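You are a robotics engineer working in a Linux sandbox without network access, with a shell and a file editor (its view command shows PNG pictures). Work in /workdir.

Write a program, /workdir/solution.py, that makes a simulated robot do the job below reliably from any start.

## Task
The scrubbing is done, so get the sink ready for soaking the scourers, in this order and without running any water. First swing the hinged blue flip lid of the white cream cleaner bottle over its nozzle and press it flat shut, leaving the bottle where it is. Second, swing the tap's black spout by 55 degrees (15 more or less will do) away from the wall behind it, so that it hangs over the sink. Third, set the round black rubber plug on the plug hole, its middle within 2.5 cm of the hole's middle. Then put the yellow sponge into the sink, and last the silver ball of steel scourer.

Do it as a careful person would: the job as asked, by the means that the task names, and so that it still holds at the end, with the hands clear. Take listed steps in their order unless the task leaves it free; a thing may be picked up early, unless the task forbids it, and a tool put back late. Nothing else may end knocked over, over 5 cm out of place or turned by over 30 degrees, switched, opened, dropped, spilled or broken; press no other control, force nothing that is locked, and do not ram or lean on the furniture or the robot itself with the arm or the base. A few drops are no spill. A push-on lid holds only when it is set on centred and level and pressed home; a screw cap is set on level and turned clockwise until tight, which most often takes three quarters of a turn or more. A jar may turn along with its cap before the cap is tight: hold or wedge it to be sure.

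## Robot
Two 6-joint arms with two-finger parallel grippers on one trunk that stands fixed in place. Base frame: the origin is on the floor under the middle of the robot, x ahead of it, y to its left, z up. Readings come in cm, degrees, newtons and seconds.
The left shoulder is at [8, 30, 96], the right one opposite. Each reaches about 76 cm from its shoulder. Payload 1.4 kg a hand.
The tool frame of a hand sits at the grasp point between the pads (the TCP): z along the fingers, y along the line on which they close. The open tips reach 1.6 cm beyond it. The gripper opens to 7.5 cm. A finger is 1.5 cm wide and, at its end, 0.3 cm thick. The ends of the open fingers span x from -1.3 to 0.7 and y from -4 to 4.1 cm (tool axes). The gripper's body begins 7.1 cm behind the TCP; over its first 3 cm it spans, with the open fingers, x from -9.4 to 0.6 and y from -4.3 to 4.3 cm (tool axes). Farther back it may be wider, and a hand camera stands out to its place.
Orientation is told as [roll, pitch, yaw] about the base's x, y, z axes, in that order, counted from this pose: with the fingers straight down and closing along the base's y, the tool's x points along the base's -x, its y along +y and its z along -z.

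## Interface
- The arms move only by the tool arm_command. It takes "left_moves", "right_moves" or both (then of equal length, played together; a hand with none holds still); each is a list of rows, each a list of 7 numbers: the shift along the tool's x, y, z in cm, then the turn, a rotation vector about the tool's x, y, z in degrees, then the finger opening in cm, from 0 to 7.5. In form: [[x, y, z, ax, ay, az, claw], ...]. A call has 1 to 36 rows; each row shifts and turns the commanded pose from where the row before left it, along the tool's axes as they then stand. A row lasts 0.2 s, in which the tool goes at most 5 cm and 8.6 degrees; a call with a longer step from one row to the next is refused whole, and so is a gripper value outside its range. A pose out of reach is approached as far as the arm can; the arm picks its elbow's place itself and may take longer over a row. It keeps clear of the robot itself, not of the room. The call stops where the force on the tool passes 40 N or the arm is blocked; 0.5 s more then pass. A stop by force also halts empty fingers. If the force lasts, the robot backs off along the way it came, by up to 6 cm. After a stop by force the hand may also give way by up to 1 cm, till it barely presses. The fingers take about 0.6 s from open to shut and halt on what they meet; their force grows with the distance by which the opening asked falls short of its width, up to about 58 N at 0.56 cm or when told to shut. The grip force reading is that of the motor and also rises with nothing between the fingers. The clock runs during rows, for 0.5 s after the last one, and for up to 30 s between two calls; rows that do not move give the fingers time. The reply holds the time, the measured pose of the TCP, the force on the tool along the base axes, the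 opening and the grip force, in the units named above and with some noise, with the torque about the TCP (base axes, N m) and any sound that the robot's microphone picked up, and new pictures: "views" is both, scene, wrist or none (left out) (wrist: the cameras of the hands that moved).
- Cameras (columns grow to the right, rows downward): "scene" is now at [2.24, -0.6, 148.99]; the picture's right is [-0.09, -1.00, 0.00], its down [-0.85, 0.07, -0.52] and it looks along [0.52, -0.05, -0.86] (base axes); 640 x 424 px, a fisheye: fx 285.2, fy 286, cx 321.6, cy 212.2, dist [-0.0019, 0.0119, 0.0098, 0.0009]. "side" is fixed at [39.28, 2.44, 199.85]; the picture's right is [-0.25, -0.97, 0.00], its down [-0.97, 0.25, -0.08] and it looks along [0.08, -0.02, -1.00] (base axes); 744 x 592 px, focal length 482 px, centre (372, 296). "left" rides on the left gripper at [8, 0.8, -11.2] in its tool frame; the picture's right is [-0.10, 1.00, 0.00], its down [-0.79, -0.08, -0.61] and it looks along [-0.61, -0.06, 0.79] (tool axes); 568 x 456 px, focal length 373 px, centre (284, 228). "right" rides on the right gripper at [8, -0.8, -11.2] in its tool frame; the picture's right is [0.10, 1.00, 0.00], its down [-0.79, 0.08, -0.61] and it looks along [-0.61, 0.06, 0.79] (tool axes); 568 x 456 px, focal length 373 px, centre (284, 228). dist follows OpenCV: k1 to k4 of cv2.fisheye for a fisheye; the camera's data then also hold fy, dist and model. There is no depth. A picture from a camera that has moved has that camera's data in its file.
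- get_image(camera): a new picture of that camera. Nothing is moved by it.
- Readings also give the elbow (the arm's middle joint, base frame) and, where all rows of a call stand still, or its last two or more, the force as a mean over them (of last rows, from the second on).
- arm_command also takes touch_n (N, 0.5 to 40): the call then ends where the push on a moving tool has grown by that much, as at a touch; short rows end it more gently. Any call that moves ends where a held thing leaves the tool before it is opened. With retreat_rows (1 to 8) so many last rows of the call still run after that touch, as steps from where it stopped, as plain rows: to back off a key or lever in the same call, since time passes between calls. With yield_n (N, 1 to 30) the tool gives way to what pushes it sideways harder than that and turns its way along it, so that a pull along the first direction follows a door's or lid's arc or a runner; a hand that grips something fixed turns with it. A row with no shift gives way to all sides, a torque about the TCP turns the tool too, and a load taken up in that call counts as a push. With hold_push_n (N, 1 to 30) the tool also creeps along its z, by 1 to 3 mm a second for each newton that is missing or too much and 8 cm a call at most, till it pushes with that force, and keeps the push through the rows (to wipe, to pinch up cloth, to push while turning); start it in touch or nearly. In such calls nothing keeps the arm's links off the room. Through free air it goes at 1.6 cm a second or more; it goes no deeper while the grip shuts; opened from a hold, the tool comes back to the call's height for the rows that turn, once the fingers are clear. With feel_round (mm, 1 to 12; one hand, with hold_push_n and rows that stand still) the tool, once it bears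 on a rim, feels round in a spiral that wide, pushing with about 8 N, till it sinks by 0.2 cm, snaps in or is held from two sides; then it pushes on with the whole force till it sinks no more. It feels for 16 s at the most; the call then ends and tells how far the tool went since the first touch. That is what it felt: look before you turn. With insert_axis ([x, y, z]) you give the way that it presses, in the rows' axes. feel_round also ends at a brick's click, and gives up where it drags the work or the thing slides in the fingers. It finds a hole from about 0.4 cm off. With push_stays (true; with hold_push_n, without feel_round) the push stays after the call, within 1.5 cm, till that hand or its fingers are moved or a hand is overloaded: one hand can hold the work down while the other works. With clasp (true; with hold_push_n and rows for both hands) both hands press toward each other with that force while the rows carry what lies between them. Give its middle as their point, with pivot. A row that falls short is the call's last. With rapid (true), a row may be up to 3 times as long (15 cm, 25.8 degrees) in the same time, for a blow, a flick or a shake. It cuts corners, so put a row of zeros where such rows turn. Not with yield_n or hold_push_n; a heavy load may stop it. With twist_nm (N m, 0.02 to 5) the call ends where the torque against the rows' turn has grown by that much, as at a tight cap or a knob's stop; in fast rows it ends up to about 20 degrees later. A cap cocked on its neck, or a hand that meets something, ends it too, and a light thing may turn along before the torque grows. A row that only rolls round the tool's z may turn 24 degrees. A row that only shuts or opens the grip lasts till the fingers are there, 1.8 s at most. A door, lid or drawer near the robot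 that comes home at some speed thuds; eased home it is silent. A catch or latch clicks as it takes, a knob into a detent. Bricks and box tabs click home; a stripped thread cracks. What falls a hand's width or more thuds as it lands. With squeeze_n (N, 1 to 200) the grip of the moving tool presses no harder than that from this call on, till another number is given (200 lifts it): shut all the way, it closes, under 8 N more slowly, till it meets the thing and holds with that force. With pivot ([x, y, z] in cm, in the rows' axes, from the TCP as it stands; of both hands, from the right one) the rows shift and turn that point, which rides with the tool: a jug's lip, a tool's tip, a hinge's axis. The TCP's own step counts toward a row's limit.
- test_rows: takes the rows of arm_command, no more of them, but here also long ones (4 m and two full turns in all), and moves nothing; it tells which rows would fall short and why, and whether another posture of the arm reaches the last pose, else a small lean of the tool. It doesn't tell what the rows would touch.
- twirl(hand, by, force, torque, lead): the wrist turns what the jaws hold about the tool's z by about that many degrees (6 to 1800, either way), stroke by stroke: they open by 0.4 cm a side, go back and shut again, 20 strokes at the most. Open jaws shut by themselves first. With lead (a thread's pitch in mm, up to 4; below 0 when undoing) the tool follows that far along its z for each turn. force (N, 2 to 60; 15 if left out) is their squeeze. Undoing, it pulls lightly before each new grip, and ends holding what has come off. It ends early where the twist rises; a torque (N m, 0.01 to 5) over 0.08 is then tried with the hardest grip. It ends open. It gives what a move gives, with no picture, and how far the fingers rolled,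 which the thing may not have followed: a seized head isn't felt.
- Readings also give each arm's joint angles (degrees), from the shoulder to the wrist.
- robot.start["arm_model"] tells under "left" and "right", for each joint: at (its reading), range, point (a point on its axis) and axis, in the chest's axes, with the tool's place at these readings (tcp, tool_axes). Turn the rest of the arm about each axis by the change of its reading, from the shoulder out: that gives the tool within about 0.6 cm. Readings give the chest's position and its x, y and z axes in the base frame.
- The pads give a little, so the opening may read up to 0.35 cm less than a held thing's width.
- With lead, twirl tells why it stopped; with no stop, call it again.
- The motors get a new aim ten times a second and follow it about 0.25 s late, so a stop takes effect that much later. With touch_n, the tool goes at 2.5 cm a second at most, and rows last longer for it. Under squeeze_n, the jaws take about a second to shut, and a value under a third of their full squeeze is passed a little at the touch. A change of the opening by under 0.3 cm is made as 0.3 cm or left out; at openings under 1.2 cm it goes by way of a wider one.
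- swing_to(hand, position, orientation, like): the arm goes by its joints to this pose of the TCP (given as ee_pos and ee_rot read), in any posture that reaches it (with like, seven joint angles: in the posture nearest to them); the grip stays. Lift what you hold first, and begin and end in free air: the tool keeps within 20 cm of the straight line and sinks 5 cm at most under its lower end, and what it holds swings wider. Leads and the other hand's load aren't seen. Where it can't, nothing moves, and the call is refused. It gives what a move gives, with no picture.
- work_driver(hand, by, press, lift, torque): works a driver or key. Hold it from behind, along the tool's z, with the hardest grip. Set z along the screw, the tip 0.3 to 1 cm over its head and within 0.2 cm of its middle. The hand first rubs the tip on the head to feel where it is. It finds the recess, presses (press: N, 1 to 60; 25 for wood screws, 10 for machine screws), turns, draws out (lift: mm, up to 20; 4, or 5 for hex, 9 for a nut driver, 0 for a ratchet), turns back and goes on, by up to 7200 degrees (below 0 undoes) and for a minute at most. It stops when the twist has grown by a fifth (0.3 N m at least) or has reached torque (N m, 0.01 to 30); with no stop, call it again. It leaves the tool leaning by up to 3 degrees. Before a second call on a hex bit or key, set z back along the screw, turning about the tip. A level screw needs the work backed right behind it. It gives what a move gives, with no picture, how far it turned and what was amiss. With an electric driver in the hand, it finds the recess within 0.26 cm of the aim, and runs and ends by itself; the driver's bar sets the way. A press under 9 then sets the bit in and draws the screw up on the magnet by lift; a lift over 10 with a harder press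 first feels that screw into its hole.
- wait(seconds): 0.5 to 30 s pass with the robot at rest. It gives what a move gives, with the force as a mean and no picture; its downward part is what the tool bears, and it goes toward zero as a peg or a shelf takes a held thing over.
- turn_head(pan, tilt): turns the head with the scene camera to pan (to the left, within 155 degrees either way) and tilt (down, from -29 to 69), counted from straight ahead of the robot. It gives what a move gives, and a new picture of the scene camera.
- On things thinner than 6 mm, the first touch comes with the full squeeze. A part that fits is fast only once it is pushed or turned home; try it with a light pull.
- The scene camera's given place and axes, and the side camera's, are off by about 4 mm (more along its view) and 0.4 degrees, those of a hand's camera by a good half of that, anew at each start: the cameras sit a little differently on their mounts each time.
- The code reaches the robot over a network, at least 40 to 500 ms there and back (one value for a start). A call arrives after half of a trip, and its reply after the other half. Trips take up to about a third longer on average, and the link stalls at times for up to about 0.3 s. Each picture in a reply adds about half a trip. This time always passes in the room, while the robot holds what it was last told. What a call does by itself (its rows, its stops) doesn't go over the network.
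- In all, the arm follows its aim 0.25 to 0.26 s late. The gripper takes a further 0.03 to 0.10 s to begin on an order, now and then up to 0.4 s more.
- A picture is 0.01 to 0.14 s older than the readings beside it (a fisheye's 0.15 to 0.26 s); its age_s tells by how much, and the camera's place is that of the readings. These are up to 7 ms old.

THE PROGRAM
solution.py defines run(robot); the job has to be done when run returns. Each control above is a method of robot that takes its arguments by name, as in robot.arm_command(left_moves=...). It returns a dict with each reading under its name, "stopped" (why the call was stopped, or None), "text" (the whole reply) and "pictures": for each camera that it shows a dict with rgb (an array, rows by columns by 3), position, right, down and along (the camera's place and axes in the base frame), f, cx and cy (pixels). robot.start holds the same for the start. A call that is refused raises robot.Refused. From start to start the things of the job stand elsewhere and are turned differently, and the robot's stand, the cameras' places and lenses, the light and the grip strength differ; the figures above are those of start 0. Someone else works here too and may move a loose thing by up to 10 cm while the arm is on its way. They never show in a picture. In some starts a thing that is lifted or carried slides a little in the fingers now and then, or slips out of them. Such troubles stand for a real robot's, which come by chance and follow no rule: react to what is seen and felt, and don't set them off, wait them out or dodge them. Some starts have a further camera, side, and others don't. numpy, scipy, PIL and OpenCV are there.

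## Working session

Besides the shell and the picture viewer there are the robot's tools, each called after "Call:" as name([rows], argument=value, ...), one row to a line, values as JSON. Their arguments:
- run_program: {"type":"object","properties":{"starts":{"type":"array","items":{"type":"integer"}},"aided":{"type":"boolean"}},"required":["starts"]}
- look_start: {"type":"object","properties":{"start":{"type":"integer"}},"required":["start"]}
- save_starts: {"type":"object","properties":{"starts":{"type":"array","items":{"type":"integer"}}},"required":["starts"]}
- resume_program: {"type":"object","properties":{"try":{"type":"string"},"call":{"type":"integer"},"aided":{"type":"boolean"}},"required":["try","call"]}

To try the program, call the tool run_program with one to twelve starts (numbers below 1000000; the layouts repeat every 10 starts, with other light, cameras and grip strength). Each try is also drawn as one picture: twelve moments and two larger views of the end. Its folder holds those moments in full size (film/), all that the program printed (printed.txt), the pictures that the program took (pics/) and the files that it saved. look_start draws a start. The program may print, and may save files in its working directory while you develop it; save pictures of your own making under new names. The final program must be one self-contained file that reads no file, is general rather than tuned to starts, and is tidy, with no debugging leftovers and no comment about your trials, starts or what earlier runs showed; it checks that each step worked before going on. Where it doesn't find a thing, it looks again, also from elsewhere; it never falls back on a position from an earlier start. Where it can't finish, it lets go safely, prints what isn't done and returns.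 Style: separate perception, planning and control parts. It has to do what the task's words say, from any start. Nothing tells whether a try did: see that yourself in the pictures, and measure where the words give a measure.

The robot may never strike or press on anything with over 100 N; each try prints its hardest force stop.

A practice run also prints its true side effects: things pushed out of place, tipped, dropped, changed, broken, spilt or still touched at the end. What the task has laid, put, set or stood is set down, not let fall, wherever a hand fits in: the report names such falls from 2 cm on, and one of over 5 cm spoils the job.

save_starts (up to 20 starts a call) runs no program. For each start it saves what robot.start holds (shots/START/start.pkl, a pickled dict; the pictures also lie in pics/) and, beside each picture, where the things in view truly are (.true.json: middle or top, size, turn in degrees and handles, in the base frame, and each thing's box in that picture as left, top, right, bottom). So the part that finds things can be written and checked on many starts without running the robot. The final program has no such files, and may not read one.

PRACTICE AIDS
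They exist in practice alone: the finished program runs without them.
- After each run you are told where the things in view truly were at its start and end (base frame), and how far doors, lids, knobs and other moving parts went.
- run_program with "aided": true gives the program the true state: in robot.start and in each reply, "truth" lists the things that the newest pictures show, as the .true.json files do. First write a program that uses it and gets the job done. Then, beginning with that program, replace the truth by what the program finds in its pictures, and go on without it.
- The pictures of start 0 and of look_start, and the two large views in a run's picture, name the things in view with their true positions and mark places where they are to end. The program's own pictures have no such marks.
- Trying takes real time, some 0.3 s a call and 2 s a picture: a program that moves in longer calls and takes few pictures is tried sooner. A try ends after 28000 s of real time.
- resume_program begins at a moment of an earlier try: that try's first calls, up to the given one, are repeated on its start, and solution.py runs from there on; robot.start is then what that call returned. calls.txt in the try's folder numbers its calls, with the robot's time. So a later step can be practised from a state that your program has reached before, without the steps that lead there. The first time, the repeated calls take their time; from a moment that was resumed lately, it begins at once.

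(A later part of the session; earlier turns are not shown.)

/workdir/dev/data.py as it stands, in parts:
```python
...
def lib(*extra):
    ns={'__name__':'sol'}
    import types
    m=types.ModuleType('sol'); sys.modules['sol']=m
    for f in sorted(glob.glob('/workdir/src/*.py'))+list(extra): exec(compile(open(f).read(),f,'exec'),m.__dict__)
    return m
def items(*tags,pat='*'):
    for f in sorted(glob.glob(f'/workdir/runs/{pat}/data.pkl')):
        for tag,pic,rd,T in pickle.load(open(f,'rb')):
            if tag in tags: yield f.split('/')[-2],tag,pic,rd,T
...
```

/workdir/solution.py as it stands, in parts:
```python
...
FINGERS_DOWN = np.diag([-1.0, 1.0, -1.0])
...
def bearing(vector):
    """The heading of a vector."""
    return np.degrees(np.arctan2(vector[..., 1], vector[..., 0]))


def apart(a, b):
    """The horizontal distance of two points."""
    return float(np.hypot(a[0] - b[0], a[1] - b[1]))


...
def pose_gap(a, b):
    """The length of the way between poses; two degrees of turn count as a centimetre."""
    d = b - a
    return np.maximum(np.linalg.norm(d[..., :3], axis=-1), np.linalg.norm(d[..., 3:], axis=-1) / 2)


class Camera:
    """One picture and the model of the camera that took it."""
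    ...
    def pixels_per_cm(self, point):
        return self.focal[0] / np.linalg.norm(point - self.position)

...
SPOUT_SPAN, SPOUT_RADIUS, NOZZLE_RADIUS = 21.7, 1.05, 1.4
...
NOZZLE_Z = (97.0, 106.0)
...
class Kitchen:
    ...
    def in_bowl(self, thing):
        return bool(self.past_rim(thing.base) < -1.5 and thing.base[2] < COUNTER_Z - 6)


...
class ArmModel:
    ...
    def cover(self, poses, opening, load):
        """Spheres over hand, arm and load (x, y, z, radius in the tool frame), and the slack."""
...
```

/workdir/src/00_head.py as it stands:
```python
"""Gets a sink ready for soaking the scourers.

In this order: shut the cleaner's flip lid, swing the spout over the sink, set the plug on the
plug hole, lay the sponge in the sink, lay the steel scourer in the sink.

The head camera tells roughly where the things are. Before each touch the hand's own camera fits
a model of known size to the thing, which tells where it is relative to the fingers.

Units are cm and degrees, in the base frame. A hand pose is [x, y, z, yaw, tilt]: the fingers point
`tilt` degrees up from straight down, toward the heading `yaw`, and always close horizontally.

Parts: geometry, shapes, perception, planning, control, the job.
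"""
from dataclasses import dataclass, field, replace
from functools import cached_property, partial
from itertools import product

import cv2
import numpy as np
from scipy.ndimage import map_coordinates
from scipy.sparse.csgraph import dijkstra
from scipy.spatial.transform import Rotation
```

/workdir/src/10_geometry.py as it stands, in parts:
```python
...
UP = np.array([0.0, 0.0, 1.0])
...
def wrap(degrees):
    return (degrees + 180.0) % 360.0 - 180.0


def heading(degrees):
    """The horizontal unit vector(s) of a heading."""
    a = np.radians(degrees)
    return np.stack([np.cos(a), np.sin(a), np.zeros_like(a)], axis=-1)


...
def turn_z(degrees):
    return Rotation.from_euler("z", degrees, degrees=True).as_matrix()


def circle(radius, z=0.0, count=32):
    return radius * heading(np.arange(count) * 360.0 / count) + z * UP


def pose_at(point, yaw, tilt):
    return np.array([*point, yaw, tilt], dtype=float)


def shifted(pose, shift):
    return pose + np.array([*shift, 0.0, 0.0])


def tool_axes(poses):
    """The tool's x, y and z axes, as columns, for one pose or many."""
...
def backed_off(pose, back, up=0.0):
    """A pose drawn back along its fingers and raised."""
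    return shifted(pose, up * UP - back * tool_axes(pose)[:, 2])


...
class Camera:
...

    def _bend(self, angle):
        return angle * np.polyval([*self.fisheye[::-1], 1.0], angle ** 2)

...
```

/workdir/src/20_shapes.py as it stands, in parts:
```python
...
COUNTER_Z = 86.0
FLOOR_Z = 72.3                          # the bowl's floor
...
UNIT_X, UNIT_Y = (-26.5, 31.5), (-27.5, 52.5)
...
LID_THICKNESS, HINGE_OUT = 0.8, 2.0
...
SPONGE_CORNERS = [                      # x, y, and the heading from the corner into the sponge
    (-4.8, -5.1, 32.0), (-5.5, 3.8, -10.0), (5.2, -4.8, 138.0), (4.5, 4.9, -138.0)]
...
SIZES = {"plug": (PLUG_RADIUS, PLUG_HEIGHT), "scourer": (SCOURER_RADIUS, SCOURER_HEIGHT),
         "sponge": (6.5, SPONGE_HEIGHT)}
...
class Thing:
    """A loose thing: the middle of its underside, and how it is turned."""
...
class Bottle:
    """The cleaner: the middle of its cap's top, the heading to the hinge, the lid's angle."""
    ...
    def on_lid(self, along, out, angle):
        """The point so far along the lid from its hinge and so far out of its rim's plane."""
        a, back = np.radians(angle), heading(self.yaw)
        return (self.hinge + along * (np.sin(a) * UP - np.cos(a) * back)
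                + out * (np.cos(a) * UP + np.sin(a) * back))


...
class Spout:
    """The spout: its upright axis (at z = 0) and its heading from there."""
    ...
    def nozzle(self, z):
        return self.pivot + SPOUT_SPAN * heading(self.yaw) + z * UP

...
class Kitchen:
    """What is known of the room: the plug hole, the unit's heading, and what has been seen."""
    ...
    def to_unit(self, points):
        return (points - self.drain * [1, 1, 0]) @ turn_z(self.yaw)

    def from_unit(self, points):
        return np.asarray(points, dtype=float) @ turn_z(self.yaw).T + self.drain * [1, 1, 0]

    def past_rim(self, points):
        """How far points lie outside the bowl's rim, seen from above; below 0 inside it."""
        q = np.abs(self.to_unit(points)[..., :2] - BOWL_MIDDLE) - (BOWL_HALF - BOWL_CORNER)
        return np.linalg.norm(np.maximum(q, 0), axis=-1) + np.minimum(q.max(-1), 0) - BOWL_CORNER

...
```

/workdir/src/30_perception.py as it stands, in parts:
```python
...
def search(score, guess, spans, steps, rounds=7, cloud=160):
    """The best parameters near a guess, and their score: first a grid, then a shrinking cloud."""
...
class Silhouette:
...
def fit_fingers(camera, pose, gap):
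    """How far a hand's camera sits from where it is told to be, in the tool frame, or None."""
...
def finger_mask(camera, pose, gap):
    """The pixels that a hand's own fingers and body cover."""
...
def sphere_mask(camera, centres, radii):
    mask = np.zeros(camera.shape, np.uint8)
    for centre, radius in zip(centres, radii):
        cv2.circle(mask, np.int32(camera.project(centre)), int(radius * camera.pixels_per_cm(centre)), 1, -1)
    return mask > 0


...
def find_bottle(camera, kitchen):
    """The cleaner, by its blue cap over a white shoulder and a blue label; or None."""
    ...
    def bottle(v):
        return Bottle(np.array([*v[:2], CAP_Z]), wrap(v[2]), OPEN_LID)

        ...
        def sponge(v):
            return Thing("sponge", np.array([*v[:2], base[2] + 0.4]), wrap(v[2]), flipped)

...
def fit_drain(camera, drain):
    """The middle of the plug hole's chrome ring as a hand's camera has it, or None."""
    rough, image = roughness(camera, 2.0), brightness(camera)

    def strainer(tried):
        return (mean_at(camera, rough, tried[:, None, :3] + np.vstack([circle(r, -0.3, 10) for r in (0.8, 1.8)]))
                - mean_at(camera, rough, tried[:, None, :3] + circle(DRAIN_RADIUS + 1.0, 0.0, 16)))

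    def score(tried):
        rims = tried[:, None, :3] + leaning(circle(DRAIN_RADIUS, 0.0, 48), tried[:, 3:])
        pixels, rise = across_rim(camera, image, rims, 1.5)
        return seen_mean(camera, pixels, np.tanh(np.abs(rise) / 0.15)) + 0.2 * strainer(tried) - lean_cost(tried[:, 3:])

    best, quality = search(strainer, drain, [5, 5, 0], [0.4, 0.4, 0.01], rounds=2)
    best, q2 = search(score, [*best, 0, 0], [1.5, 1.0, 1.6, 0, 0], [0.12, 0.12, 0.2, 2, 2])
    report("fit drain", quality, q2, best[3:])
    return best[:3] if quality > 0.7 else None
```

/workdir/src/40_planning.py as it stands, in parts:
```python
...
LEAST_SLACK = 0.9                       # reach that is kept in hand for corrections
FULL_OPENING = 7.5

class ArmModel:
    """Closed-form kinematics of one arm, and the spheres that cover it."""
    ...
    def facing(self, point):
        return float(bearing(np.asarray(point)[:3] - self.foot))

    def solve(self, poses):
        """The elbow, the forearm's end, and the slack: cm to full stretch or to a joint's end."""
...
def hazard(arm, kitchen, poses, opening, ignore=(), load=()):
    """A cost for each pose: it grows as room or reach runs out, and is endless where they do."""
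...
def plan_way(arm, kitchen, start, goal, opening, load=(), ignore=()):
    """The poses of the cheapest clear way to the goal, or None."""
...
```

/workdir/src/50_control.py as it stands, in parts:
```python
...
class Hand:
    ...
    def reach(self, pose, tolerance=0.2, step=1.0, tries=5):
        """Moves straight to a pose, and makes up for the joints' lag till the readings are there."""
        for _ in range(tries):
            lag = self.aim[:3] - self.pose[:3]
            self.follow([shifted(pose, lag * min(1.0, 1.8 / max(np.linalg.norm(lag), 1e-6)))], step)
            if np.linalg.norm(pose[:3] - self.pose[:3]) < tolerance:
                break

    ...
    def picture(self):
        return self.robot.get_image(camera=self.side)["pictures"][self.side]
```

View /workdir/tmp/m.png

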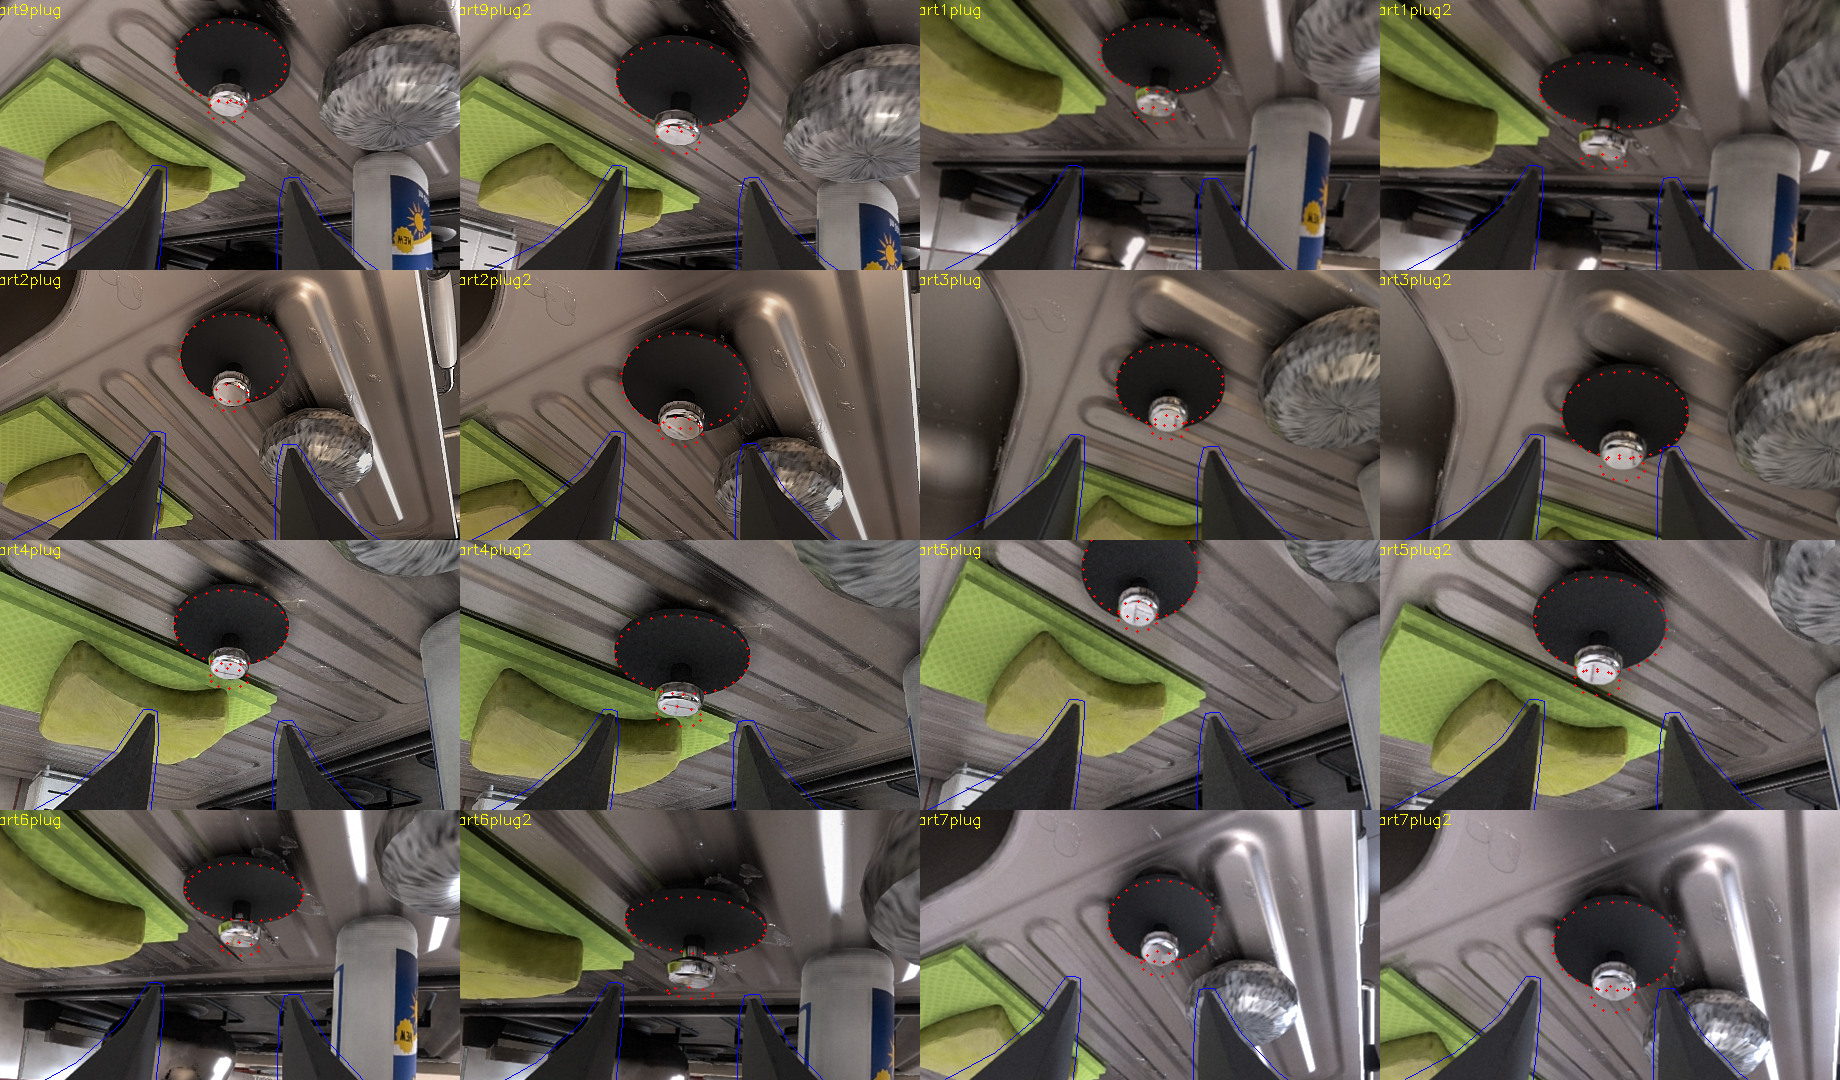

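```bash
cd /workdir && cp -r src src_v1 && python - <<'E'
import re
s=open('src/30_perception.py').read()
s=re.sub(r'\n *report\(.*\)(?=\n)','',s)
s=s.replace('''    best, quality = search(strainer, drain, [5, 5, 0], [0.4, 0.4, 0.01], rounds=2)
    best, q2 = search(''','''    best, quality = search(strainer, drain, [5, 5, 0], [0.4, 0.4, 0.01], rounds=2)
    best, _ = search(''')
s+='''

FINDERS = {"plug": find_plug, "sponge": find_sponge, "scourer": find_scourer}
FITTERS = {"plug": fit_plug, "sponge": fit_sponge, "scourer": fit_scourer}
'''
open('src/30_perception.py','w').write(s)

s=open('src/10_geometry.py').read()
s=s.replace('''    def _bend(self, angle):''','''    def shrunk(self, factor):
        """The same view in a smaller picture."""
        small = copy(self)
        small.rgb = cv2.resize(self.rgb, None, fx=factor, fy=factor, interpolation=cv2.INTER_AREA)
        small.hidden = cv2.resize(np.float32(self.hidden), None, fx=factor, fy=factor) > 0
        small.shape, small.focal = small.hidden.shape, self.focal * factor
        small.centre = (self.centre + 0.5) * factor - 0.5
        return small

    def _bend(self, angle):''')
open('src/10_geometry.py','w').write(s)
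s=open('src/00_head.py').read()
s=s.replace("from dataclasses","from copy import copy\nfrom dataclasses")
open('src/00_head.py','w').write(s)
E
cat > src/45_plans.py <<'E'


def cheapest(options):
    """The plan of the (cost, plan) pair that costs least, or None if none can be done."""
    cost, plan = min(options, key=lambda option: option[0], default=(np.inf, None))
    return plan if np.isfinite(cost) else None


def rest_pose(arm):
    """Folded back and to the side, out of the head camera's view of the sink."""
    yaw = 25.0 if arm.side == "left" else -8.0
    return pose_at(arm.foot + 29 * heading(yaw) + 108 * UP, yaw, 60.0)


def plan_lookout(arm, kitchen, target):
    """A pose from which the hand's camera looks down on a point from afar, or None."""
    poses = np.array([pose_at(target, arm.facing(target) + skew, tilt)
                      for skew, tilt in product((-30, -15, 0, 15, 30), (-15, -5, 5, 15, 25))])
    poses[:, :3] += tool_axes(poses) @ [8.0, 0.0, -24.0]
    return cheapest(zip(hazard(arm, kitchen, poses, FULL_OPENING) + poses[:, 4] / 5, poses))


def lid_poses(bottle, yaw, tilt):
    """Shut fingers, lying along the hinge, get behind the lid and carry it over until it lies flat."""
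    def at(along, out, angle):
        return pose_at(bottle.on_lid(along, out, angle) - 0.5 * heading(yaw), yaw, tilt)

    touching = LID_THICKNESS + 1.0
    behind = at(2.4, touching + 2.8, bottle.angle)
    return {"view": backed_off(at(1.0, 1.5, 0.0), 7.5),
            "beside": backed_off(behind, 5.5),
            "behind": behind,
            "sweep": [at(2.2, touching, angle) for angle in np.linspace(bottle.angle, 0.0, 9)]}


def plan_lid(arms, kitchen):
    """The arm, yaw and tilt with which to shut the lid."""
    options = []
    for arm, side, skew, tilt in product(arms, (-90, 90), range(-40, 41, 10), (75, 82, 89, 96)):
        yaw = wrap(kitchen.bottle.yaw + side + skew)
        poses = np.vstack(list(lid_poses(kitchen.bottle, yaw, tilt).values()))
        cost = hazard(arm, kitchen, poses, 0.0, ("lid",)).max() + (skew / 20) ** 2 + abs(tilt - 82) / 10
        options.append((cost + 5 * (arm.side == "left"), (arm.side, yaw, tilt)))
    return cheapest(options)


def spout_poses(spout, swing, yaw, tilt):
    """The hand holds the nozzle and carries it round, turning half as far as the spout."""
    return [pose_at(replace(spout, yaw=spout.yaw + turn).nozzle(102.0), yaw + turn / 2, tilt)
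            for turn in np.linspace(0.0, swing, 8)]


def plan_spout(arms, kitchen, swing):
    """The arm, yaw and tilt with which to swing the spout."""
    options = []
    for arm, skew, tilt in product(arms, range(-30, 31, 10), (86, 92, 98, 104)):
        yaw = arm.facing(kitchen.spout.nozzle(0.0)) + skew
        poses = spout_poses(kitchen.spout, swing, yaw, tilt)
        poses = np.array([backed_off(poses[0], 7.0), *poses, backed_off(poses[-1], 7.0)])
        cost = hazard(arm, kitchen, poses, 5.0, ("spout",)).max() + (skew / 20) ** 2 + abs(tilt - 90) / 10
        options.append((cost, (arm.side, yaw, tilt)))
    return cheapest(options)


@dataclass
class Grip:
    """For one kind of thing: the fingers' opening, their squeeze, their least gap on it, the best tilt."""
    opening: float
    squeeze: float
    least_gap: float
    tilt: float


GRIPS = {"plug": Grip(5.0, 25, 0.5, 22), "sponge": Grip(7.0, 14, 0.5, 38),
         "scourer": Grip(FULL_OPENING, 10, 0.8, 25)}


@dataclass
class Grasp:
    """How a thing is taken; `corner` picks one of the sponge's corners."""
    side: str
    yaw: float
    tilt: float
    corner: int = 0


class Load:
    """A thing in the hand, as it lies there at one pose."""

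    def __init__(self, thing, pose):
        self.name, self.tilt = thing.name, pose[4]
        self.offset = (thing.base - pose[:3]) @ turn_z(pose[3])
        radius, height = SIZES[thing.name]
        ring = thing.base + circle(radius - height / 2, height / 2, 6)
        self.spheres = [(*centre, height / 2) for centre in (ring - pose[:3]) @ tool_axes(pose)]

    def pose_for(self, spot, yaw, tilt):
        """The hand's pose that brings the thing to rest on a spot."""
        return pose_at(spot - turn_z(yaw) @ self.offset, yaw, tilt)


def sponge_corner(sponge, corner):
    """Where a corner of the sponge is, and the heading from it into the sponge."""
    x, y, inward = SPONGE_CORNERS[corner]
    mirror = -1 if sponge.flipped else 1
    return sponge.base + turn_z(sponge.yaw) @ [x, mirror * y, 0.0], wrap(sponge.yaw + mirror * inward)


def grasp_pose(thing, grasp):
    """The plug is held by its knob, the scourer round its middle, the sponge by a corner."""
    if thing.name == "sponge":
        tip, inward = sponge_corner(thing, grasp.corner)
        point = tip + 2.7 * heading(inward) - 0.5 * heading(grasp.yaw) + 2.1 * UP
    else:
        point = thing.base - 0.3 * heading(grasp.yaw) + (2.5 if thing.name == "plug" else 2.2) * UP
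    return pose_at(point, grasp.yaw, grasp.tilt)


def view_pose(pose):
    """From here the hand's camera has a clear sight of what the hand will have at that pose."""
    return backed_off(pose, 6.0, 0.8)


def entry_pose(pose):
    """From here the fingers slide forward and down round a thing."""
    return shifted(pose, 1.8 * UP - 2.2 * heading(pose[3]))


def plan_grasp(arm, kitchen, thing):
    """The best grasp of a thing by this arm, or None."""
    grip, radial = GRIPS[thing.name], arm.facing(thing.base)
    if thing.name == "sponge":
        yaws = [(wrap(sponge_corner(thing, corner)[1] + skew), corner, (skew / 7) ** 2)
                for corner, skew in product(range(len(SPONGE_CORNERS)), (-14, -7, 0, 7, 14))]
    else:
        yaws = [(radial + skew, 0, 0.0) for skew in range(-75, 76, 15)]
    options = []
    for (yaw, corner, cost), tilt in product(yaws, range(6, 58, 4)):
        grasp = Grasp(arm.side, yaw, tilt, corner)
        pose = grasp_pose(thing, grasp)
        poses = np.array([view_pose(pose), entry_pose(pose), pose, shifted(pose, LIFT * UP)])
        if arm.solve(poses)[2].min() >= LEAST_SLACK:
            cost += hazard(arm, kitchen, poses, grip.opening, (thing.name,)).sum()
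            options.append((cost + (wrap(yaw - radial) / 35) ** 2 + ((tilt - grip.tilt) / 10) ** 2, grasp))
    return cheapest(options)


def room_around(kitchen, name, spots):
    """How far a thing at each spot would be from the other loose things."""
    return np.min([np.linalg.norm(spots - other.base, axis=-1) - SIZES[name][0] - SIZES[other.name][0]
                   for other in kitchen.things.values() if other.name != name] + [np.full(len(spots), 9.0)], axis=0)


def goal_spots(kitchen, name):
    """Where a thing may end: the plug on the plug hole, the others on the bowl's floor."""
    if name == "plug":
        return kitchen.drain[None]
    spots = kitchen.from_unit([(x, y, FLOOR_Z) for x, y in product(np.arange(-7, 11, 2.0), np.arange(-9, 10, 2.0))])
    return spots[kitchen.past_rim(spots) < -SIZES[name][0] - 3.0]


def counter_spots(kitchen, name):
    """Where a thing may be put aside: on the near part of the drainboard, which both arms reach."""
    radius = SIZES[name][0]
    spots = kitchen.from_unit([(x, y, COUNTER_Z) for x, y in product(range(-22, -5, 3), range(22, 44, 3))])
    return spots[(kitchen.past_rim(spots) > radius) & (kitchen.to_unit(spots)[:, 0] > UNIT_X[0] + radius + 2)]


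def plan_place(arm, kitchen, load, spots):
    """The best of some spots and the hand's yaw and tilt for setting a load down there, or None."""
    room = room_around(kitchen, load.name, spots)
    options = [(spot, arm.facing(spot) + skew, tilt, 4 * max(3.5 - gap, 0.0) ** 2 + (skew / 30) ** 2)
               for (spot, gap), skew, tilt in product(zip(spots, room), range(-45, 46, 15), range(10, 52, 5))
               if gap > 0.5]
    if not options:
        return None
    poses = np.array([load.pose_for(*option[:3]) for option in options])
    opening = GRIPS[load.name].opening
    costs = (np.array([option[3] for option in options]) + ((poses[:, 4] - load.tilt) / 6) ** 2
             + hazard(arm, kitchen, shifted(poses, 0.3 * UP), opening, (load.name,))
             + hazard(arm, kitchen, shifted(poses, LIFT * UP), opening, (load.name,), load.spheres)
             + hazard(arm, kitchen, np.array([view_pose(pose) for pose in poses]), opening, (load.name,)))
    return cheapest(zip(costs, (option[:3] for option in options)))


def plan_transfer(arms, kitchen, thing):
    """A grasp, and whether that hand also reaches the goal; the right hand is the nearer to the sink."""
    relay = None
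    for arm in sorted(arms, key=lambda arm: arm.side != "right"):
        grasp = plan_grasp(arm, kitchen, thing)
        if grasp is None:
            continue
        load = Load(thing, grasp_pose(thing, grasp))
        if arm.side == "right" and plan_place(arm, kitchen, load, goal_spots(kitchen, thing.name)):
            return grasp, True
        if arm.side == "left" and plan_place(arm, kitchen, load, counter_spots(kitchen, thing.name)):
            relay = grasp, False
    return relay
E
sed -i 's/^FULL_OPENING = 7.5/FULL_OPENING = 7.5\nLIFT = 4.0                              # a thing is raised and lowered straight over this height/' src/40_planning.py
cat > dev/p1.py <<'E'
import sys,time; sys.path.insert(0,'dev')
from data import *
S=lib()
st=pickle.load(open('shots/0/start.pkl','rb'))
arms=[S.ArmModel(st['arm_model'][s],np.array(st['chest position']),s) for s in('left','right')]
def kit(s,swung=True):
    st=pickle.load(open(f'shots/{s}/start.pkl','rb'))
    import json
    T={}
    for f in glob.glob(f'shots/{s}/pics/*.true.json'):
        j=json.load(open(f))
        for x in (j if isinstance(j,list) else j.get('things',j)): T[x['name']]=x
    d=np.array(T['plug hole']['top']); sp=T['tap spout']; b=T['cream cleaner']
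    K=S.Kitchen(d,0.,S.Spout(np.array(sp['pivot'])*[1,1,0],-153. if swung else -98.),S.Bottle(np.array([*b['centre'][:2],106.6]),0,0 if swung else 120))
    K.things={'plug':S.Thing('plug',np.array(T['sink plug']['centre'])-1.1*S.UP),'scourer':S.Thing('scourer',np.array(T['steel scourer']['centre'])-1.7*S.UP),'sponge':S.Thing('sponge',np.array(T['sponge']['centre'])-1.2*S.UP)}
    return K
if __name__=='__main__':
  for s in range(10):
    K=kit(s); print(s,'drain',K.drain,'lid',S.plan_lid(arms,kit(s,False)))
    for n in('plug','sponge','scourer'):
        t=K.things[n]; t0=time.time(); out=[]
        for arm in arms[::-1]:
            g=S.plan_grasp(arm,K,t)
            if g is None: out.append(None); continue
            L=S.Load(t,S.grasp_pose(t,g)); p=S.plan_place(arm,K,L,S.goal_spots(K,n))
            w=p and S.plan_way(arm,K,S.shifted(S.grasp_pose(t,g),4*S.UP),S.shifted(L.pose_for(*p),4*S.UP),3,L.spheres,(n,))
            out.append((round(g.yaw),g.tilt,g.corner,p and (K.to_unit(p[0])[:2],round(p[1]),p[2]),w and len(w)))
            if arm.side=='right': pr=p
        print('  ',n,t.base,out,'%.1f'%(time.time()-t0)); t.base=pr[0]
E
python dev/p1.py
```

```text
0 drain [ 56.5 -23.7  71.8] lid ('right', 90.0, 82)
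   plug [40.7  0.8 86.4] [(42, 22, 0, (array([0., 0.]), 37, 25), 3), (-40, 22, 0, None, None)] 1.6
   sponge [58.3  8.6 86.8] [(32, 42, 0, (array([ 9., -9.]), -18, 40), 3), (25, 42, 0, None, None)] 1.5
   scourer [37.5  9.5 86. ] [(51, 26, 0, (array([-5.,  9.]), 64, 25), 2), (-3, 34, 0, None, None)] 2.6
1 drain [ 56.5 -18.7  71.8] lid ('right', 80.0, 89)
   plug [46.9 17.3 86.4] [(64, 46, 0, (array([0., 0.]), 43, 45), 3), (-17, 10, 0, None, None)] 1.2
   sponge [58.3 13.6 86.8] [(32, 50, 0, (array([9., 9.]), 34, 50), 3), (32, 38, 0, (array([-7., -7.]), -82, 50), 4)] 2.0
   scourer [37.5 14.5 86. ] [(55, 30, 0, (array([ 9., -7.]), 4, 30), 3), (4, 34, 0, None, None)] 2.5
2 drain [ 61.5 -23.7  71.8] lid ('right', 80.0, 89)
   plug [44.   1.4 86.4] [(55, 22, 0, (array([0., 0.]), 36, 25), 2), (-67, 22, 0, None, None)] 1.4
   sponge [63.3  8.6 86.8] [(32, 50, 0, (array([9., 9.]), 28, 50), 3), (-3, 38, 1, None, None)] 1.5
   scourer [42.5  9.5 86. ] [(47, 26, 0, (array([ 3., -9.]), -18, 30), 3), (1, 34, 0, None, None)] 2.4
3 drain [ 61.5 -28.8  71.8] lid ('right', 80.0, 82)
   plug [47.3 -2.  86.4] [(64, 22, 0, (array([0., 0.]), 31, 25), 3), (-53, 26, 0, None, None)] 1.2
   sponge [63.3  3.6 86.8] [(32, 46, 0, (array([ 9., -9.]), -37, 45), 3), (-3, 38, 1, None, None)] 1.4
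   scourer [42.5  4.5 86. ] [(43, 26, 0, (array([-5.,  9.]), 56, 25), 3), (10, 34, 0, None, None)] 2.4
4 drain [ 56.5 -23.7  71.8] lid ('right', 90.0, 82)
   plug [48.1  9.7 86.4] [(28, 34, 0, (array([0., 0.]), 37, 35), 3), (-11, 22, 0, None, None)] 1.1
   sponge [58.3  8.6 86.8] [(32, 42, 0, (array([ 9., -9.]), -18, 40), 3), (25, 42, 0, None, None)] 1.5
   scourer [37.5  9.5 86. ] [(51, 26, 0, (array([-5.,  9.]), 64, 25), 2), (-3, 34, 0, None, None)] 2.1
5 drain [ 61.5 -28.8  71.8] lid ('right', 80.0, 82)
   plug [52.   0.7 86.4] [(34, 30, 0, (array([0., 0.]), 31, 30), 3), (-32, 30, 0, None, None)] 1.1
   sponge [63.3  3.6 86.8] [(32, 46, 0, (array([ 9., -9.]), -37, 45), 3), (-3, 38, 1, None, None)] 1.3
   scourer [42.5  4.5 86. ] [(43, 26, 0, (array([-5.,  9.]), 56, 25), 3), (10, 34, 0, None, None)] 2.5
6 drain [ 56.5 -18.7  71.8] lid ('right', 80.0, 89)
   plug [47.2 17.8 86.4] [(64, 46, 0, (array([0., 0.]), 43, 45), 3), (-16, 10, 0, None, None)] 1.2
   sponge [58.3 13.6 86.8] [(32, 50, 0, (array([9., 9.]), 34, 50), 3), (32, 38, 0, (array([-7., -7.]), -82, 50), 4)] 1.9
   scourer [37.5 14.5 86. ] [(55, 30, 0, (array([ 9., -7.]), 4, 30), 3), (4, 34, 0, None, None)] 2.1
7 drain [ 56.5 -23.7  71.8] lid ('right', 90.0, 82)
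   plug [39.7  1.8 86.4] [(58, 22, 0, (array([0., 0.]), 37, 25), 2), (-55, 22, 0, None, None)] 1.4
   sponge [58.3  8.6 86.8] [(32, 42, 0, (array([ 9., -9.]), -18, 40), 3), (25, 42, 0, None, None)] 1.5
   scourer [37.5  9.5 86. ] [(51, 26, 0, (array([-5.,  9.]), 64, 25), 2), (-3, 34, 0, None, None)] 2.5
8 drain [ 61.5 -28.8  71.8] lid ('right', 80.0, 82)
   plug [50.9  0.4 86.4] [(34, 26, 0, (array([0., 0.]), 31, 25), 3), (-33, 26, 0, None, None)] 1.0
   sponge [63.3  3.6 86.8] [(32, 46, 0, (array([ 9., -9.]), -37, 45), 3), (-3, 38, 1, None, None)] 1.4
   scourer [42.5  4.5 86. ] [(43, 26, 0, (array([-5.,  9.]), 56, 25), 3), (10, 34, 0, None, None)] 2.4
9 drain [ 61.5 -18.7  71.8] lid ('right', 70.0, 96)
   plug [48.6  9.3 86.4] [(43, 34, 0, (array([0., 0.]), 42, 35), 3), (-41, 22, 0, None, None)] 1.2
   sponge [63.3 13.6 86.8] [(32, 54, 0, (array([9., 9.]), 32, 50), 3), (25, 46, 0, None, None)] 1.3
   scourer [42.5 14.5 86. ] [(51, 34, 0, (array([ 5., -9.]), 2, 35), 3), (7, 34, 0, None, None)] 2.0
```

```bash
cd /workdir && cat > src/50_control.py <<'E'


# ======================================================================================
# Control
# ======================================================================================

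HEAD_POSES = [(-3, 50), (12, 55), (-22, 55)]        # pan, tilt


class Mishap(Exception):
    """A step didn't go as planned; the message tells what was seen or felt."""


class Hand:
    """One arm: turns poses into rows, and follows the readings."""

    def __init__(self, robot, side):
        self.robot, self.side = robot, side
        self.arm = ArmModel(robot.start["arm_model"][side], np.array(robot.start["chest position"]), side)
        self._read(robot.start)
        self._aim_at_readings()
        self.opening = min(self.gap, FULL_OPENING)
        self.camera_shift = np.zeros(3)
        self.clicked = False

    def _read(self, reply):
        rotation = Rotation.from_euler("xyz", reply[f"{self.side}_ee_rot"], degrees=True)
        self.axes = rotation.as_matrix() @ FINGERS_DOWN
        yaw = wrap(bearing(self.axes[:, 1]) - 90.0)
        tilt = np.degrees(np.arctan2(self.axes[:, 2] @ heading(yaw), -self.axes[2, 2]))
        self.pose = pose_at(reply[f"{self.side}_ee_pos"], yaw, tilt)
        self.gap = reply[f"{self.side}_finger_gap"]

    def _aim_at_readings(self):
        self.aim, self.aim_axes = self.pose.copy(), self.axes.copy()

    def _play(self, poses, **options):
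        """Sends one row for each pose; gives the reason if the robot stopped early."""
        for first in range(0, len(poses), 36):
            rows, place, axes = [], self.aim, self.aim_axes
            for pose in poses[first:first + 36]:
                turn = Rotation.from_matrix(axes.T @ tool_axes(pose)).as_rotvec(degrees=True)
                rows.append([float(v) for v in (*(axes.T @ (pose - place)[:3]), *turn, self.opening)])
                place, axes = pose, tool_axes(pose)
            try:
                reply = self.robot.arm_command(**{f"{self.side}_moves": rows}, **options)
            except self.robot.Refused as refusal:
                return str(refusal)
            self.aim, self.aim_axes = place, axes
            self._read(reply)
            self.clicked |= "click" in reply["text"]
            if reply["stopped"] or "out of reach" in reply["text"]:
                self._aim_at_readings()
            if reply["stopped"]:
                return reply["stopped"]
        return None

    @property
    def lag(self):
        """How far the soft joints leave the hand behind its aim."""
        lag = self.aim[:3] - self.pose[:3]
        return lag * min(1.0, 1.8 / max(np.linalg.norm(lag), 1e-6))

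    def follow(self, way, step=2.5):
        """Moves through poses, gently at both ends, by at most `step` cm a row."""
        corners = np.array([self.aim, *way])
        done = np.concatenate([[0.0], np.cumsum(pose_gap(corners[:-1], corners[1:]) + 1e-6)])
        count = int(np.ceil(done[-1] / step)) + (2 if done[-1] > step else 0)
        pace = np.minimum(np.minimum(np.arange(1, count + 1), np.arange(count, 0, -1)), 2.5)
        marks = np.cumsum(pace) / pace.sum() * done[-1]
        stopped = self._play(np.stack([np.interp(marks, done, column) for column in corners.T], axis=-1))
        if stopped:
            raise Mishap(stopped)

    def move_by(self, shift, step=1.0):
        self.follow([shifted(self.aim, shift)], step)

    def reach(self, pose, tolerance=0.2, step=1.0, tries=4):
        """Moves straight to a pose, and makes up for the joints' lag till the readings are there."""
        for _ in range(tries):
            self.follow([shifted(pose, self.lag)], step)
            if np.linalg.norm(pose[:3] - self.pose[:3]) < tolerance:
                break

    def set_fingers(self, opening, squeeze=200):
        """Opens or shuts the fingers where the hand stands, and waits till they are at rest."""
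        self.opening = float(opening)
        for _ in range(4):
            gap, stopped = self.gap, self._play([self.aim.copy()] * 3, squeeze_n=squeeze)
            if not stopped and min(abs(self.gap - gap), abs(self.gap - opening)) < 0.15:
                break

    def look(self):
        """A picture of the hand's camera."""
        camera = Camera(self.robot.get_image(camera=self.side)["pictures"][self.side])
        camera.position += self.axes @ self.camera_shift
        camera.hidden = finger_mask(camera, self.pose, self.gap)
        return camera

    def calibrate(self):
        """Finds where the camera sits on the hand, from the open fingers in its picture."""
        self.set_fingers(FULL_OPENING)
        shift = fit_fingers(self.look(), self.pose, self.gap)
        if shift is not None:
            self.camera_shift += shift
        return shift is not None


class Overview:
    """The cameras that see the whole sink: the head's, and the room's where there is one."""

    def __init__(self, robot, hands):
        self.robot, self.hands, self.head_pose = robot, hands, None

    def _take(self, name):
        camera = Camera(self.robot.get_image(camera=name)["pictures"][name])
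        for hand in self.hands:
            camera.hidden |= sphere_mask(camera, *hand.arm.cover(hand.pose, hand.gap, ())[:2])
        return camera

    def views(self):
        """Pictures, one by one, each from another place or direction."""
        for pan, tilt in HEAD_POSES:
            if self.head_pose != (pan, tilt):
                self.robot.turn_head(pan=pan, tilt=tilt)
                self.robot.wait(seconds=0.5)
                self.head_pose = (pan, tilt)
            yield self._take("scene")
        if "side" in self.robot.start["pictures"]:
            yield self._take("side")
E
cat > src/60_job.py <<'E'


# ======================================================================================
# The job
# ======================================================================================

SPOUT_SWING, SPOUT_TOLERANCE = 55.0, 7.0
PLUG_TOLERANCE = 1.3
ATTEMPTS = 7


def first_found(find, cameras):
    """What a finder sees in the first picture in which it sees anything, or None."""
    return next((found for found in map(find, cameras) if found is not None), None)


class Job:
    """Each step either ends with a check that it worked, or raises a Mishap and is tried anew."""

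    def __init__(self, robot):
        self.hands = {side: Hand(robot, side) for side in ("left", "right")}
        self.arms = [hand.arm for hand in self.hands.values()]
        self.overview = Overview(robot, self.hands.values())
        self.kitchen = None
        self.spout_goal = None
        self.drain_view = None          # a pose of the right hand, and the plug hole as seen from it
        self.drain_seen = None
        self.load = None

    # ---- finding things ----

    def views(self):
        """Pictures from the head and the room, and then from a hand that is held over the unit."""
        yield from self.overview.views()
        hand = self.hands["right"]
        for target in self.kitchen.from_unit([(-6, 0, FLOOR_Z), (-14, 28, COUNTER_Z), (0, 28, COUNTER_Z)]):
            pose = plan_lookout(hand.arm, self.kitchen, target)
            if pose is not None:
                self.travel(hand, pose)
                camera = hand.look()
                yield camera.shrunk(5.0 / camera.pixels_per_cm(target))

    def survey(self, wanted=None):
        """Brings the places of the loose things up to date; `wanted` is searched for till found."""
        for camera in self.views():
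            self.kitchen.bottle = self.kitchen.bottle or find_bottle(camera, self.kitchen)
            found = {name: find(camera, self.kitchen) for name, find in FINDERS.items()}
            self.kitchen.things.update({name: thing for name, thing in found.items() if thing})
            if wanted is None or found[wanted]:
                return found.get(wanted)
        raise Mishap(f"the {wanted} is in none of the pictures")

    def locate(self, what, find):
        found = first_found(lambda camera: find(camera, self.kitchen), self.views())
        if found is None:
            raise Mishap(f"the {what} is in none of the pictures")
        return found

    @staticmethod
    def inspect(hand, what, fit, *expected):
        """A close look with the hand's camera at something that should lie before it."""
        found = first_found(lambda _: fit(hand.look(), *expected), range(2))
        if found is None:
            raise Mishap(f"the hand's camera doesn't show the {what} where it was")
        return found

    # ---- getting about ----

    def travel(self, hand, goal, opening=None):
        """Goes to a pose by a clear way; the fingers are set first."""
        if opening is not None and opening != hand.opening:
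            hand.set_fingers(opening)
        load = (self.load.spheres, (self.load.name,)) if self.load else ()
        way = plan_way(hand.arm, self.kitchen, hand.pose, goal, max(hand.gap, 3.0), *load)
        if way is None:
            raise Mishap("there is no clear way for the arm")
        hand.follow(way, 1.8 if self.load else 2.5)

    def park(self):
        """Takes both hands out of the way; a hand that is hemmed in first draws back."""
        for hand in self.hands.values():
            for _ in range(4):
                if pose_gap(hand.pose, rest_pose(hand.arm)) < 4.0:
                    break
                try:
                    self.travel(hand, rest_pose(hand.arm))
                except Mishap:
                    hand.follow([backed_off(hand.aim, 2.5, 1.5)], 1.0)

    def let_go(self):
        """After a mishap: lowers a load onto what lies beneath it, and opens the fingers."""
        for hand in self.hands.values():
            if hand.opening == 0.0 and hand.gap > 0.4:
                if self.load:
                    below = FLOOR_Z if self.kitchen.past_rim(hand.pose[:3]) < -5.0 else COUNTER_Z
                    with suppress(Mishap):
                        hand.move_by(min(below + 3.0 - hand.pose[2], 0.0) * UP, 0.6)
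                hand.set_fingers(FULL_OPENING)
        self.load = None

    # ---- the steps ----

    def get_ready(self):
        self.kitchen = first_found(find_unit, self.overview.views())
        if self.kitchen is None:
            raise Mishap("the sink is in none of the pictures")
        self.survey()
        self.park()
        self.kitchen = first_found(find_unit, self.overview.views()) or self.kitchen
        self.survey()
        for hand in self.hands.values():
            if not hand.calibrate():
                hand.follow([rest_pose(hand.arm) + [0, 0, 0, 0, 15]])
                hand.calibrate()
        away_from_wall = np.sign(wrap(self.kitchen.yaw + 180.0 - self.kitchen.spout.yaw))
        self.spout_goal = self.kitchen.spout.yaw + SPOUT_SWING * away_from_wall

    def shut_lid(self):
        bottle = self.kitchen.bottle = self.locate("cleaner", find_bottle)
        plan = plan_lid(self.arms, self.kitchen)
        if plan is None:
            raise Mishap("the lid is out of reach")
        hand, stance = self.hands[plan[0]], plan[1:]
        self.travel(hand, lid_poses(bottle, *stance)["view"], FULL_OPENING)
        bottle = self.inspect(hand, "cap", fit_bottle, bottle)
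        hand.clicked = False
        for depth in (1.2, 1.6, 2.0):
            hand.set_fingers(0.0)
            hand.follow([lid_poses(bottle, *stance)["beside"]], 1.5)
            if bottle.angle > 60.0:
                bottle = self.inspect(hand, "cap", fit_bottle, bottle)
            poses = lid_poses(bottle, *stance)
            hand.reach(poses["behind"])
            hand.follow(poses["sweep"], 0.5)
            while not hand.clicked and hand.aim[2] > poses["sweep"][-1][2] - depth:
                hand.move_by(-0.3 * UP)
            hand.follow([shifted(poses["sweep"][-1], 3 * UP), backed_off(poses["sweep"][-1], 5.0, 3.0)], 1.2)
            hand.follow([poses["view"]], 1.5)
            hand.set_fingers(FULL_OPENING)
            bottle = self.inspect(hand, "cap", fit_bottle, bottle)
            self.kitchen.bottle.angle = bottle.angle
            if bottle.angle < (12.0 if hand.clicked else 3.0 if depth == 2.0 else 0.0):
                return
        raise Mishap(f"the lid still stands {bottle.angle:.0f} degrees open")

    def spout_error(self):
        self.kitchen.spout = self.locate("spout", find_spout)
        return wrap(self.spout_goal - self.kitchen.spout.yaw)

    def swing_spout(self):
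        swing = self.spout_error()
        if abs(swing) < SPOUT_TOLERANCE:
            return
        spout, plan = self.kitchen.spout, plan_spout(self.arms, self.kitchen, swing)
        if plan is None:
            raise Mishap("the spout is out of reach")
        hand, poses = self.hands[plan[0]], spout_poses(spout, swing, *plan[1:])
        self.travel(hand, backed_off(poses[0], 7.0), 6.0)
        for back in (3.5, 0.0):
            error = self.inspect(hand, "nozzle", fit_nozzle, spout) - spout.nozzle(np.mean(NOZZLE_Z))
            spout = replace(spout, pivot=spout.pivot + error)
            poses = spout_poses(spout, swing, *plan[1:])
            hand.reach(backed_off(poses[0], back), 0.3)
        hand.set_fingers(0.0, 20)
        try:
            if abs(hand.gap - 2 * NOZZLE_RADIUS) > 0.8:
                raise Mishap("the fingers didn't shut on the nozzle")
            hand.follow(poses[1:], 1.0)
            hand.reach(poses[-1], 0.5, tries=1)
        finally:
            self.kitchen.spout.yaw += wrap(bearing(hand.pose[:3] - spout.pivot) - spout.yaw)
            hand.set_fingers(6.0)
            hand.follow([backed_off(hand.aim, 7.0)], 1.2)
        self.park()
        swing = self.spout_error()
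        if abs(swing) >= SPOUT_TOLERANCE:
            raise Mishap(f"the spout is still {abs(swing):.0f} degrees from its goal")

    def pick(self, thing, grasp):
        """Looks anew at each stage of the approach, since the thing may have been moved."""
        hand, name = self.hands[grasp.side], thing.name
        grip, fit = GRIPS[name], FITTERS[name]
        self.travel(hand, view_pose(grasp_pose(thing, grasp)), grip.opening)
        thing = self.inspect(hand, name, fit, thing, 3.0)
        hand.reach(entry_pose(grasp_pose(thing, grasp)), 0.3, tries=2)
        thing = self.inspect(hand, name, fit, thing, 1.5)
        pose = grasp_pose(thing, grasp)
        hand.reach(entry_pose(pose), 0.15, tries=2)
        hand.reach(pose, 0.2, 0.6, tries=3)
        if apart(self.inspect(hand, name, fit, thing, 1.5).base, thing.base) > 1.3:
            raise Mishap(f"the {name} is no longer between the fingers")
        hand.set_fingers(0.0, grip.squeeze)
        self.load = Load(thing, hand.pose)
        self.check_hold(hand)
        hand.move_by((LIFT + 1.0) * UP, 0.8)
        self.check_hold(hand)
        return hand

    def check_hold(self, hand):
        if hand.gap < GRIPS[self.load.name].least_gap:
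            raise Mishap(f"the fingers have shut with no {self.load.name} between them")

    def put(self, hand, spots, error):
        """Sets the load down on one of the spots; `error` is how far off the hand finds them."""
        load = self.load
        plan = plan_place(hand.arm, self.kitchen, load, spots)
        if plan is None:
            raise Mishap(f"there is no room to set the {load.name} down")
        spot, yaw, tilt = plan
        pose = load.pose_for(spot + error, yaw, tilt)
        self.travel(hand, shifted(pose, LIFT * UP))
        hand.reach(shifted(pose, 1.5 * UP), 0.3, 0.8, tries=2)
        self.check_hold(hand)
        hand.reach(shifted(pose, -0.2 * UP), step=0.5, tries=1)
        hand.set_fingers(GRIPS[load.name].opening)
        self.load = None
        self.kitchen.things[load.name] = Thing(load.name, spot)
        hand.follow([entry_pose(hand.aim), view_pose(hand.aim)], 0.8)

    def transfer(self, thing):
        """Takes a thing to its goal; one that only the left hand reaches is first brought nearer."""
        plan = plan_transfer(self.arms, self.kitchen, thing)
        if plan is None:
            raise Mishap(f"the {thing.name} is out of reach")
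        grasp, direct = plan
        hand = self.pick(thing, grasp)
        if direct:
            self.put(hand, goal_spots(self.kitchen, thing.name), self.drain_seen - self.kitchen.drain)
        else:
            self.put(hand, counter_spots(self.kitchen, thing.name), np.zeros(3))
            raise Mishap(f"the {thing.name} had to be brought nearer to the right hand")

    def sight_drain(self):
        """Finds the plug hole with the right hand's camera, while nothing covers it."""
        hand, drain = self.hands["right"], self.kitchen.drain
        self.drain_view = backed_off(pose_at(drain + UP, hand.arm.facing(drain) + 20.0, 30.0), 9.0)
        self.travel(hand, self.drain_view, FULL_OPENING)
        hand.reach(self.drain_view, 0.3)
        self.drain_seen = self.inspect(hand, "plug hole", fit_drain, drain)
        self.park()

    def plug_error(self):
        """How far the plug's middle is from the hole's, both seen from the same pose."""
        hand = self.hands["right"]
        self.travel(hand, self.drain_view, FULL_OPENING)
        hand.reach(self.drain_view, 0.3)
        plug = self.inspect(hand, "plug", fit_plug, Thing("plug", self.drain_seen + 0.5 * UP), 3.0)
        return apart(plug.base, self.drain_seen)

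    def set_plug(self):
        if self.drain_seen is None:
            self.sight_drain()
        self.transfer(self.survey("plug"))
        error = self.plug_error()
        if error > PLUG_TOLERANCE:
            raise Mishap(f"the plug lies {error:.1f} cm beside the hole")

    def lay_in_sink(self, name):
        self.transfer(self.survey(name))
        self.park()
        if not self.kitchen.in_bowl(self.survey(name)):
            raise Mishap(f"the {name} lies outside the sink")

    def carry_out(self, step):
        """Tries a step until it works; tells whether it did."""
        for _ in range(ATTEMPTS):
            try:
                if self.kitchen:
                    self.park()
                step()
                return True
            except Mishap as mishap:
                print(f"Starting the step anew: {mishap}")
                self.let_go()
        return False


def run(robot):
    job = Job(robot)
    steps = [("find the sink", job.get_ready),
             ("shut the cleaner's lid", job.shut_lid),
             ("swing the spout over the sink", job.swing_spout),
             ("set the plug on the plug hole", job.set_plug),
             ("put the sponge into the sink", partial(job.lay_in_sink, "sponge")),
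             ("put the steel scourer into the sink", partial(job.lay_in_sink, "scourer"))]
    while steps and job.carry_out(steps[0][1]):
        del steps[0]
    if job.kitchen:
        with suppress(Mishap):
            job.park()
    print("Not done: " + "; ".join(words for words, _ in steps) if steps else "All done.")
E
sed -i 's/^from copy import copy/from contextlib import suppress\nfrom copy import copy/' src/00_head.py
cat > dev/hooks.py <<'E'


# ---------------- development hooks ----------------
import pickle as _pk, sys as _sys
np.set_printoptions(precision=2, suppress=True, linewidth=200)
_D = []; _T = [0.0]; _Q = []
_search = search
def search(*a, **k):
    r = _search(*a, **k); _Q.append(round(r[1], 2)); return r
def _short(r):
    if isinstance(r, Thing): return f"{r.base} yaw {r.yaw:.0f}{' F' if r.flipped else ''}"
    if isinstance(r, Bottle): return f"{r.top} yaw {r.yaw:.0f} angle {r.angle:.1f}"
    if isinstance(r, Spout): return f"{r.pivot} yaw {r.yaw:.1f}"
    if isinstance(r, Kitchen): return f"{r.drain} yaw {r.yaw:.1f} spout {_short(r.spout)}"
    return str(r)
def _wrap(name):
    f = globals()[name]
    def g(*a, **k):
        _Q.clear(); r = f(*a, **k)
        print(f"  [{_T[0]:.0f}] {name} -> {_short(r)} q={_Q[-2:]}")
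        if isinstance(a[0], Camera):
            c = a[0]
            _D.append((name, dict(c.__dict__, rgb=c.rgb.astype(np.uint8)), [_plain(x) for x in a[1:]], _plain(r), _T[0]))
        return r
    globals()[name] = g
    for table in (FINDERS, FITTERS):
        for key in table:
            if table[key] is f: table[key] = g
def _plain(x):
    if isinstance(x, (Thing, Bottle, Spout, Kitchen)): return (type(x).__name__, {k: _plain(v) for k, v in x.__dict__.items()})
    if isinstance(x, dict): return {k: _plain(v) for k, v in x.items()}
    return copy(x)
for _n in "find_unit find_spout find_bottle find_plug find_sponge find_scourer fit_fingers fit_bottle fit_nozzle fit_plug fit_sponge fit_scourer fit_drain plan_lid plan_spout plan_transfer plan_place plan_lookout".split(): _wrap(_n)
_rd = Hand._read
def _read(self, reply):
    _rd(self, reply); _T[0] = reply['t']
    extra = [l for l in reply.get('text', '').split('\n') if any(w in l.lower() for w in ('sound', 'click', 'thud', 'reach', 'stop'))]
    print(f"[{reply['t']:.0f}] {self.side} {self.pose} lag {(self.aim - self.pose)[:3] if hasattr(self, 'aim') else ''} gap {self.gap} grip {reply[self.side + '_grasp_force']} F {reply[self.side + '_wrist_force']} {reply.get('stopped') or ''} {extra or ''}")
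Hand._read = _read
_run = run
def run(robot):
    try: _run(robot)
    finally: _pk.dump(_D, open('fits.pkl', 'wb'))
E
cat > build.sh <<'E'
#!/bin/bash
cd /workdir
if [ "$1" = final ]; then cat src/*.py > solution.py; else cat src/*.py dev/hooks.py "$@" > solution.py; fi
python -m pyflakes solution.py 2>/dev/null; python -c "import ast;ast.parse(open('solution.py').read())"
E
chmod +x build.sh && ./build.sh
```

```text
(no output)
```

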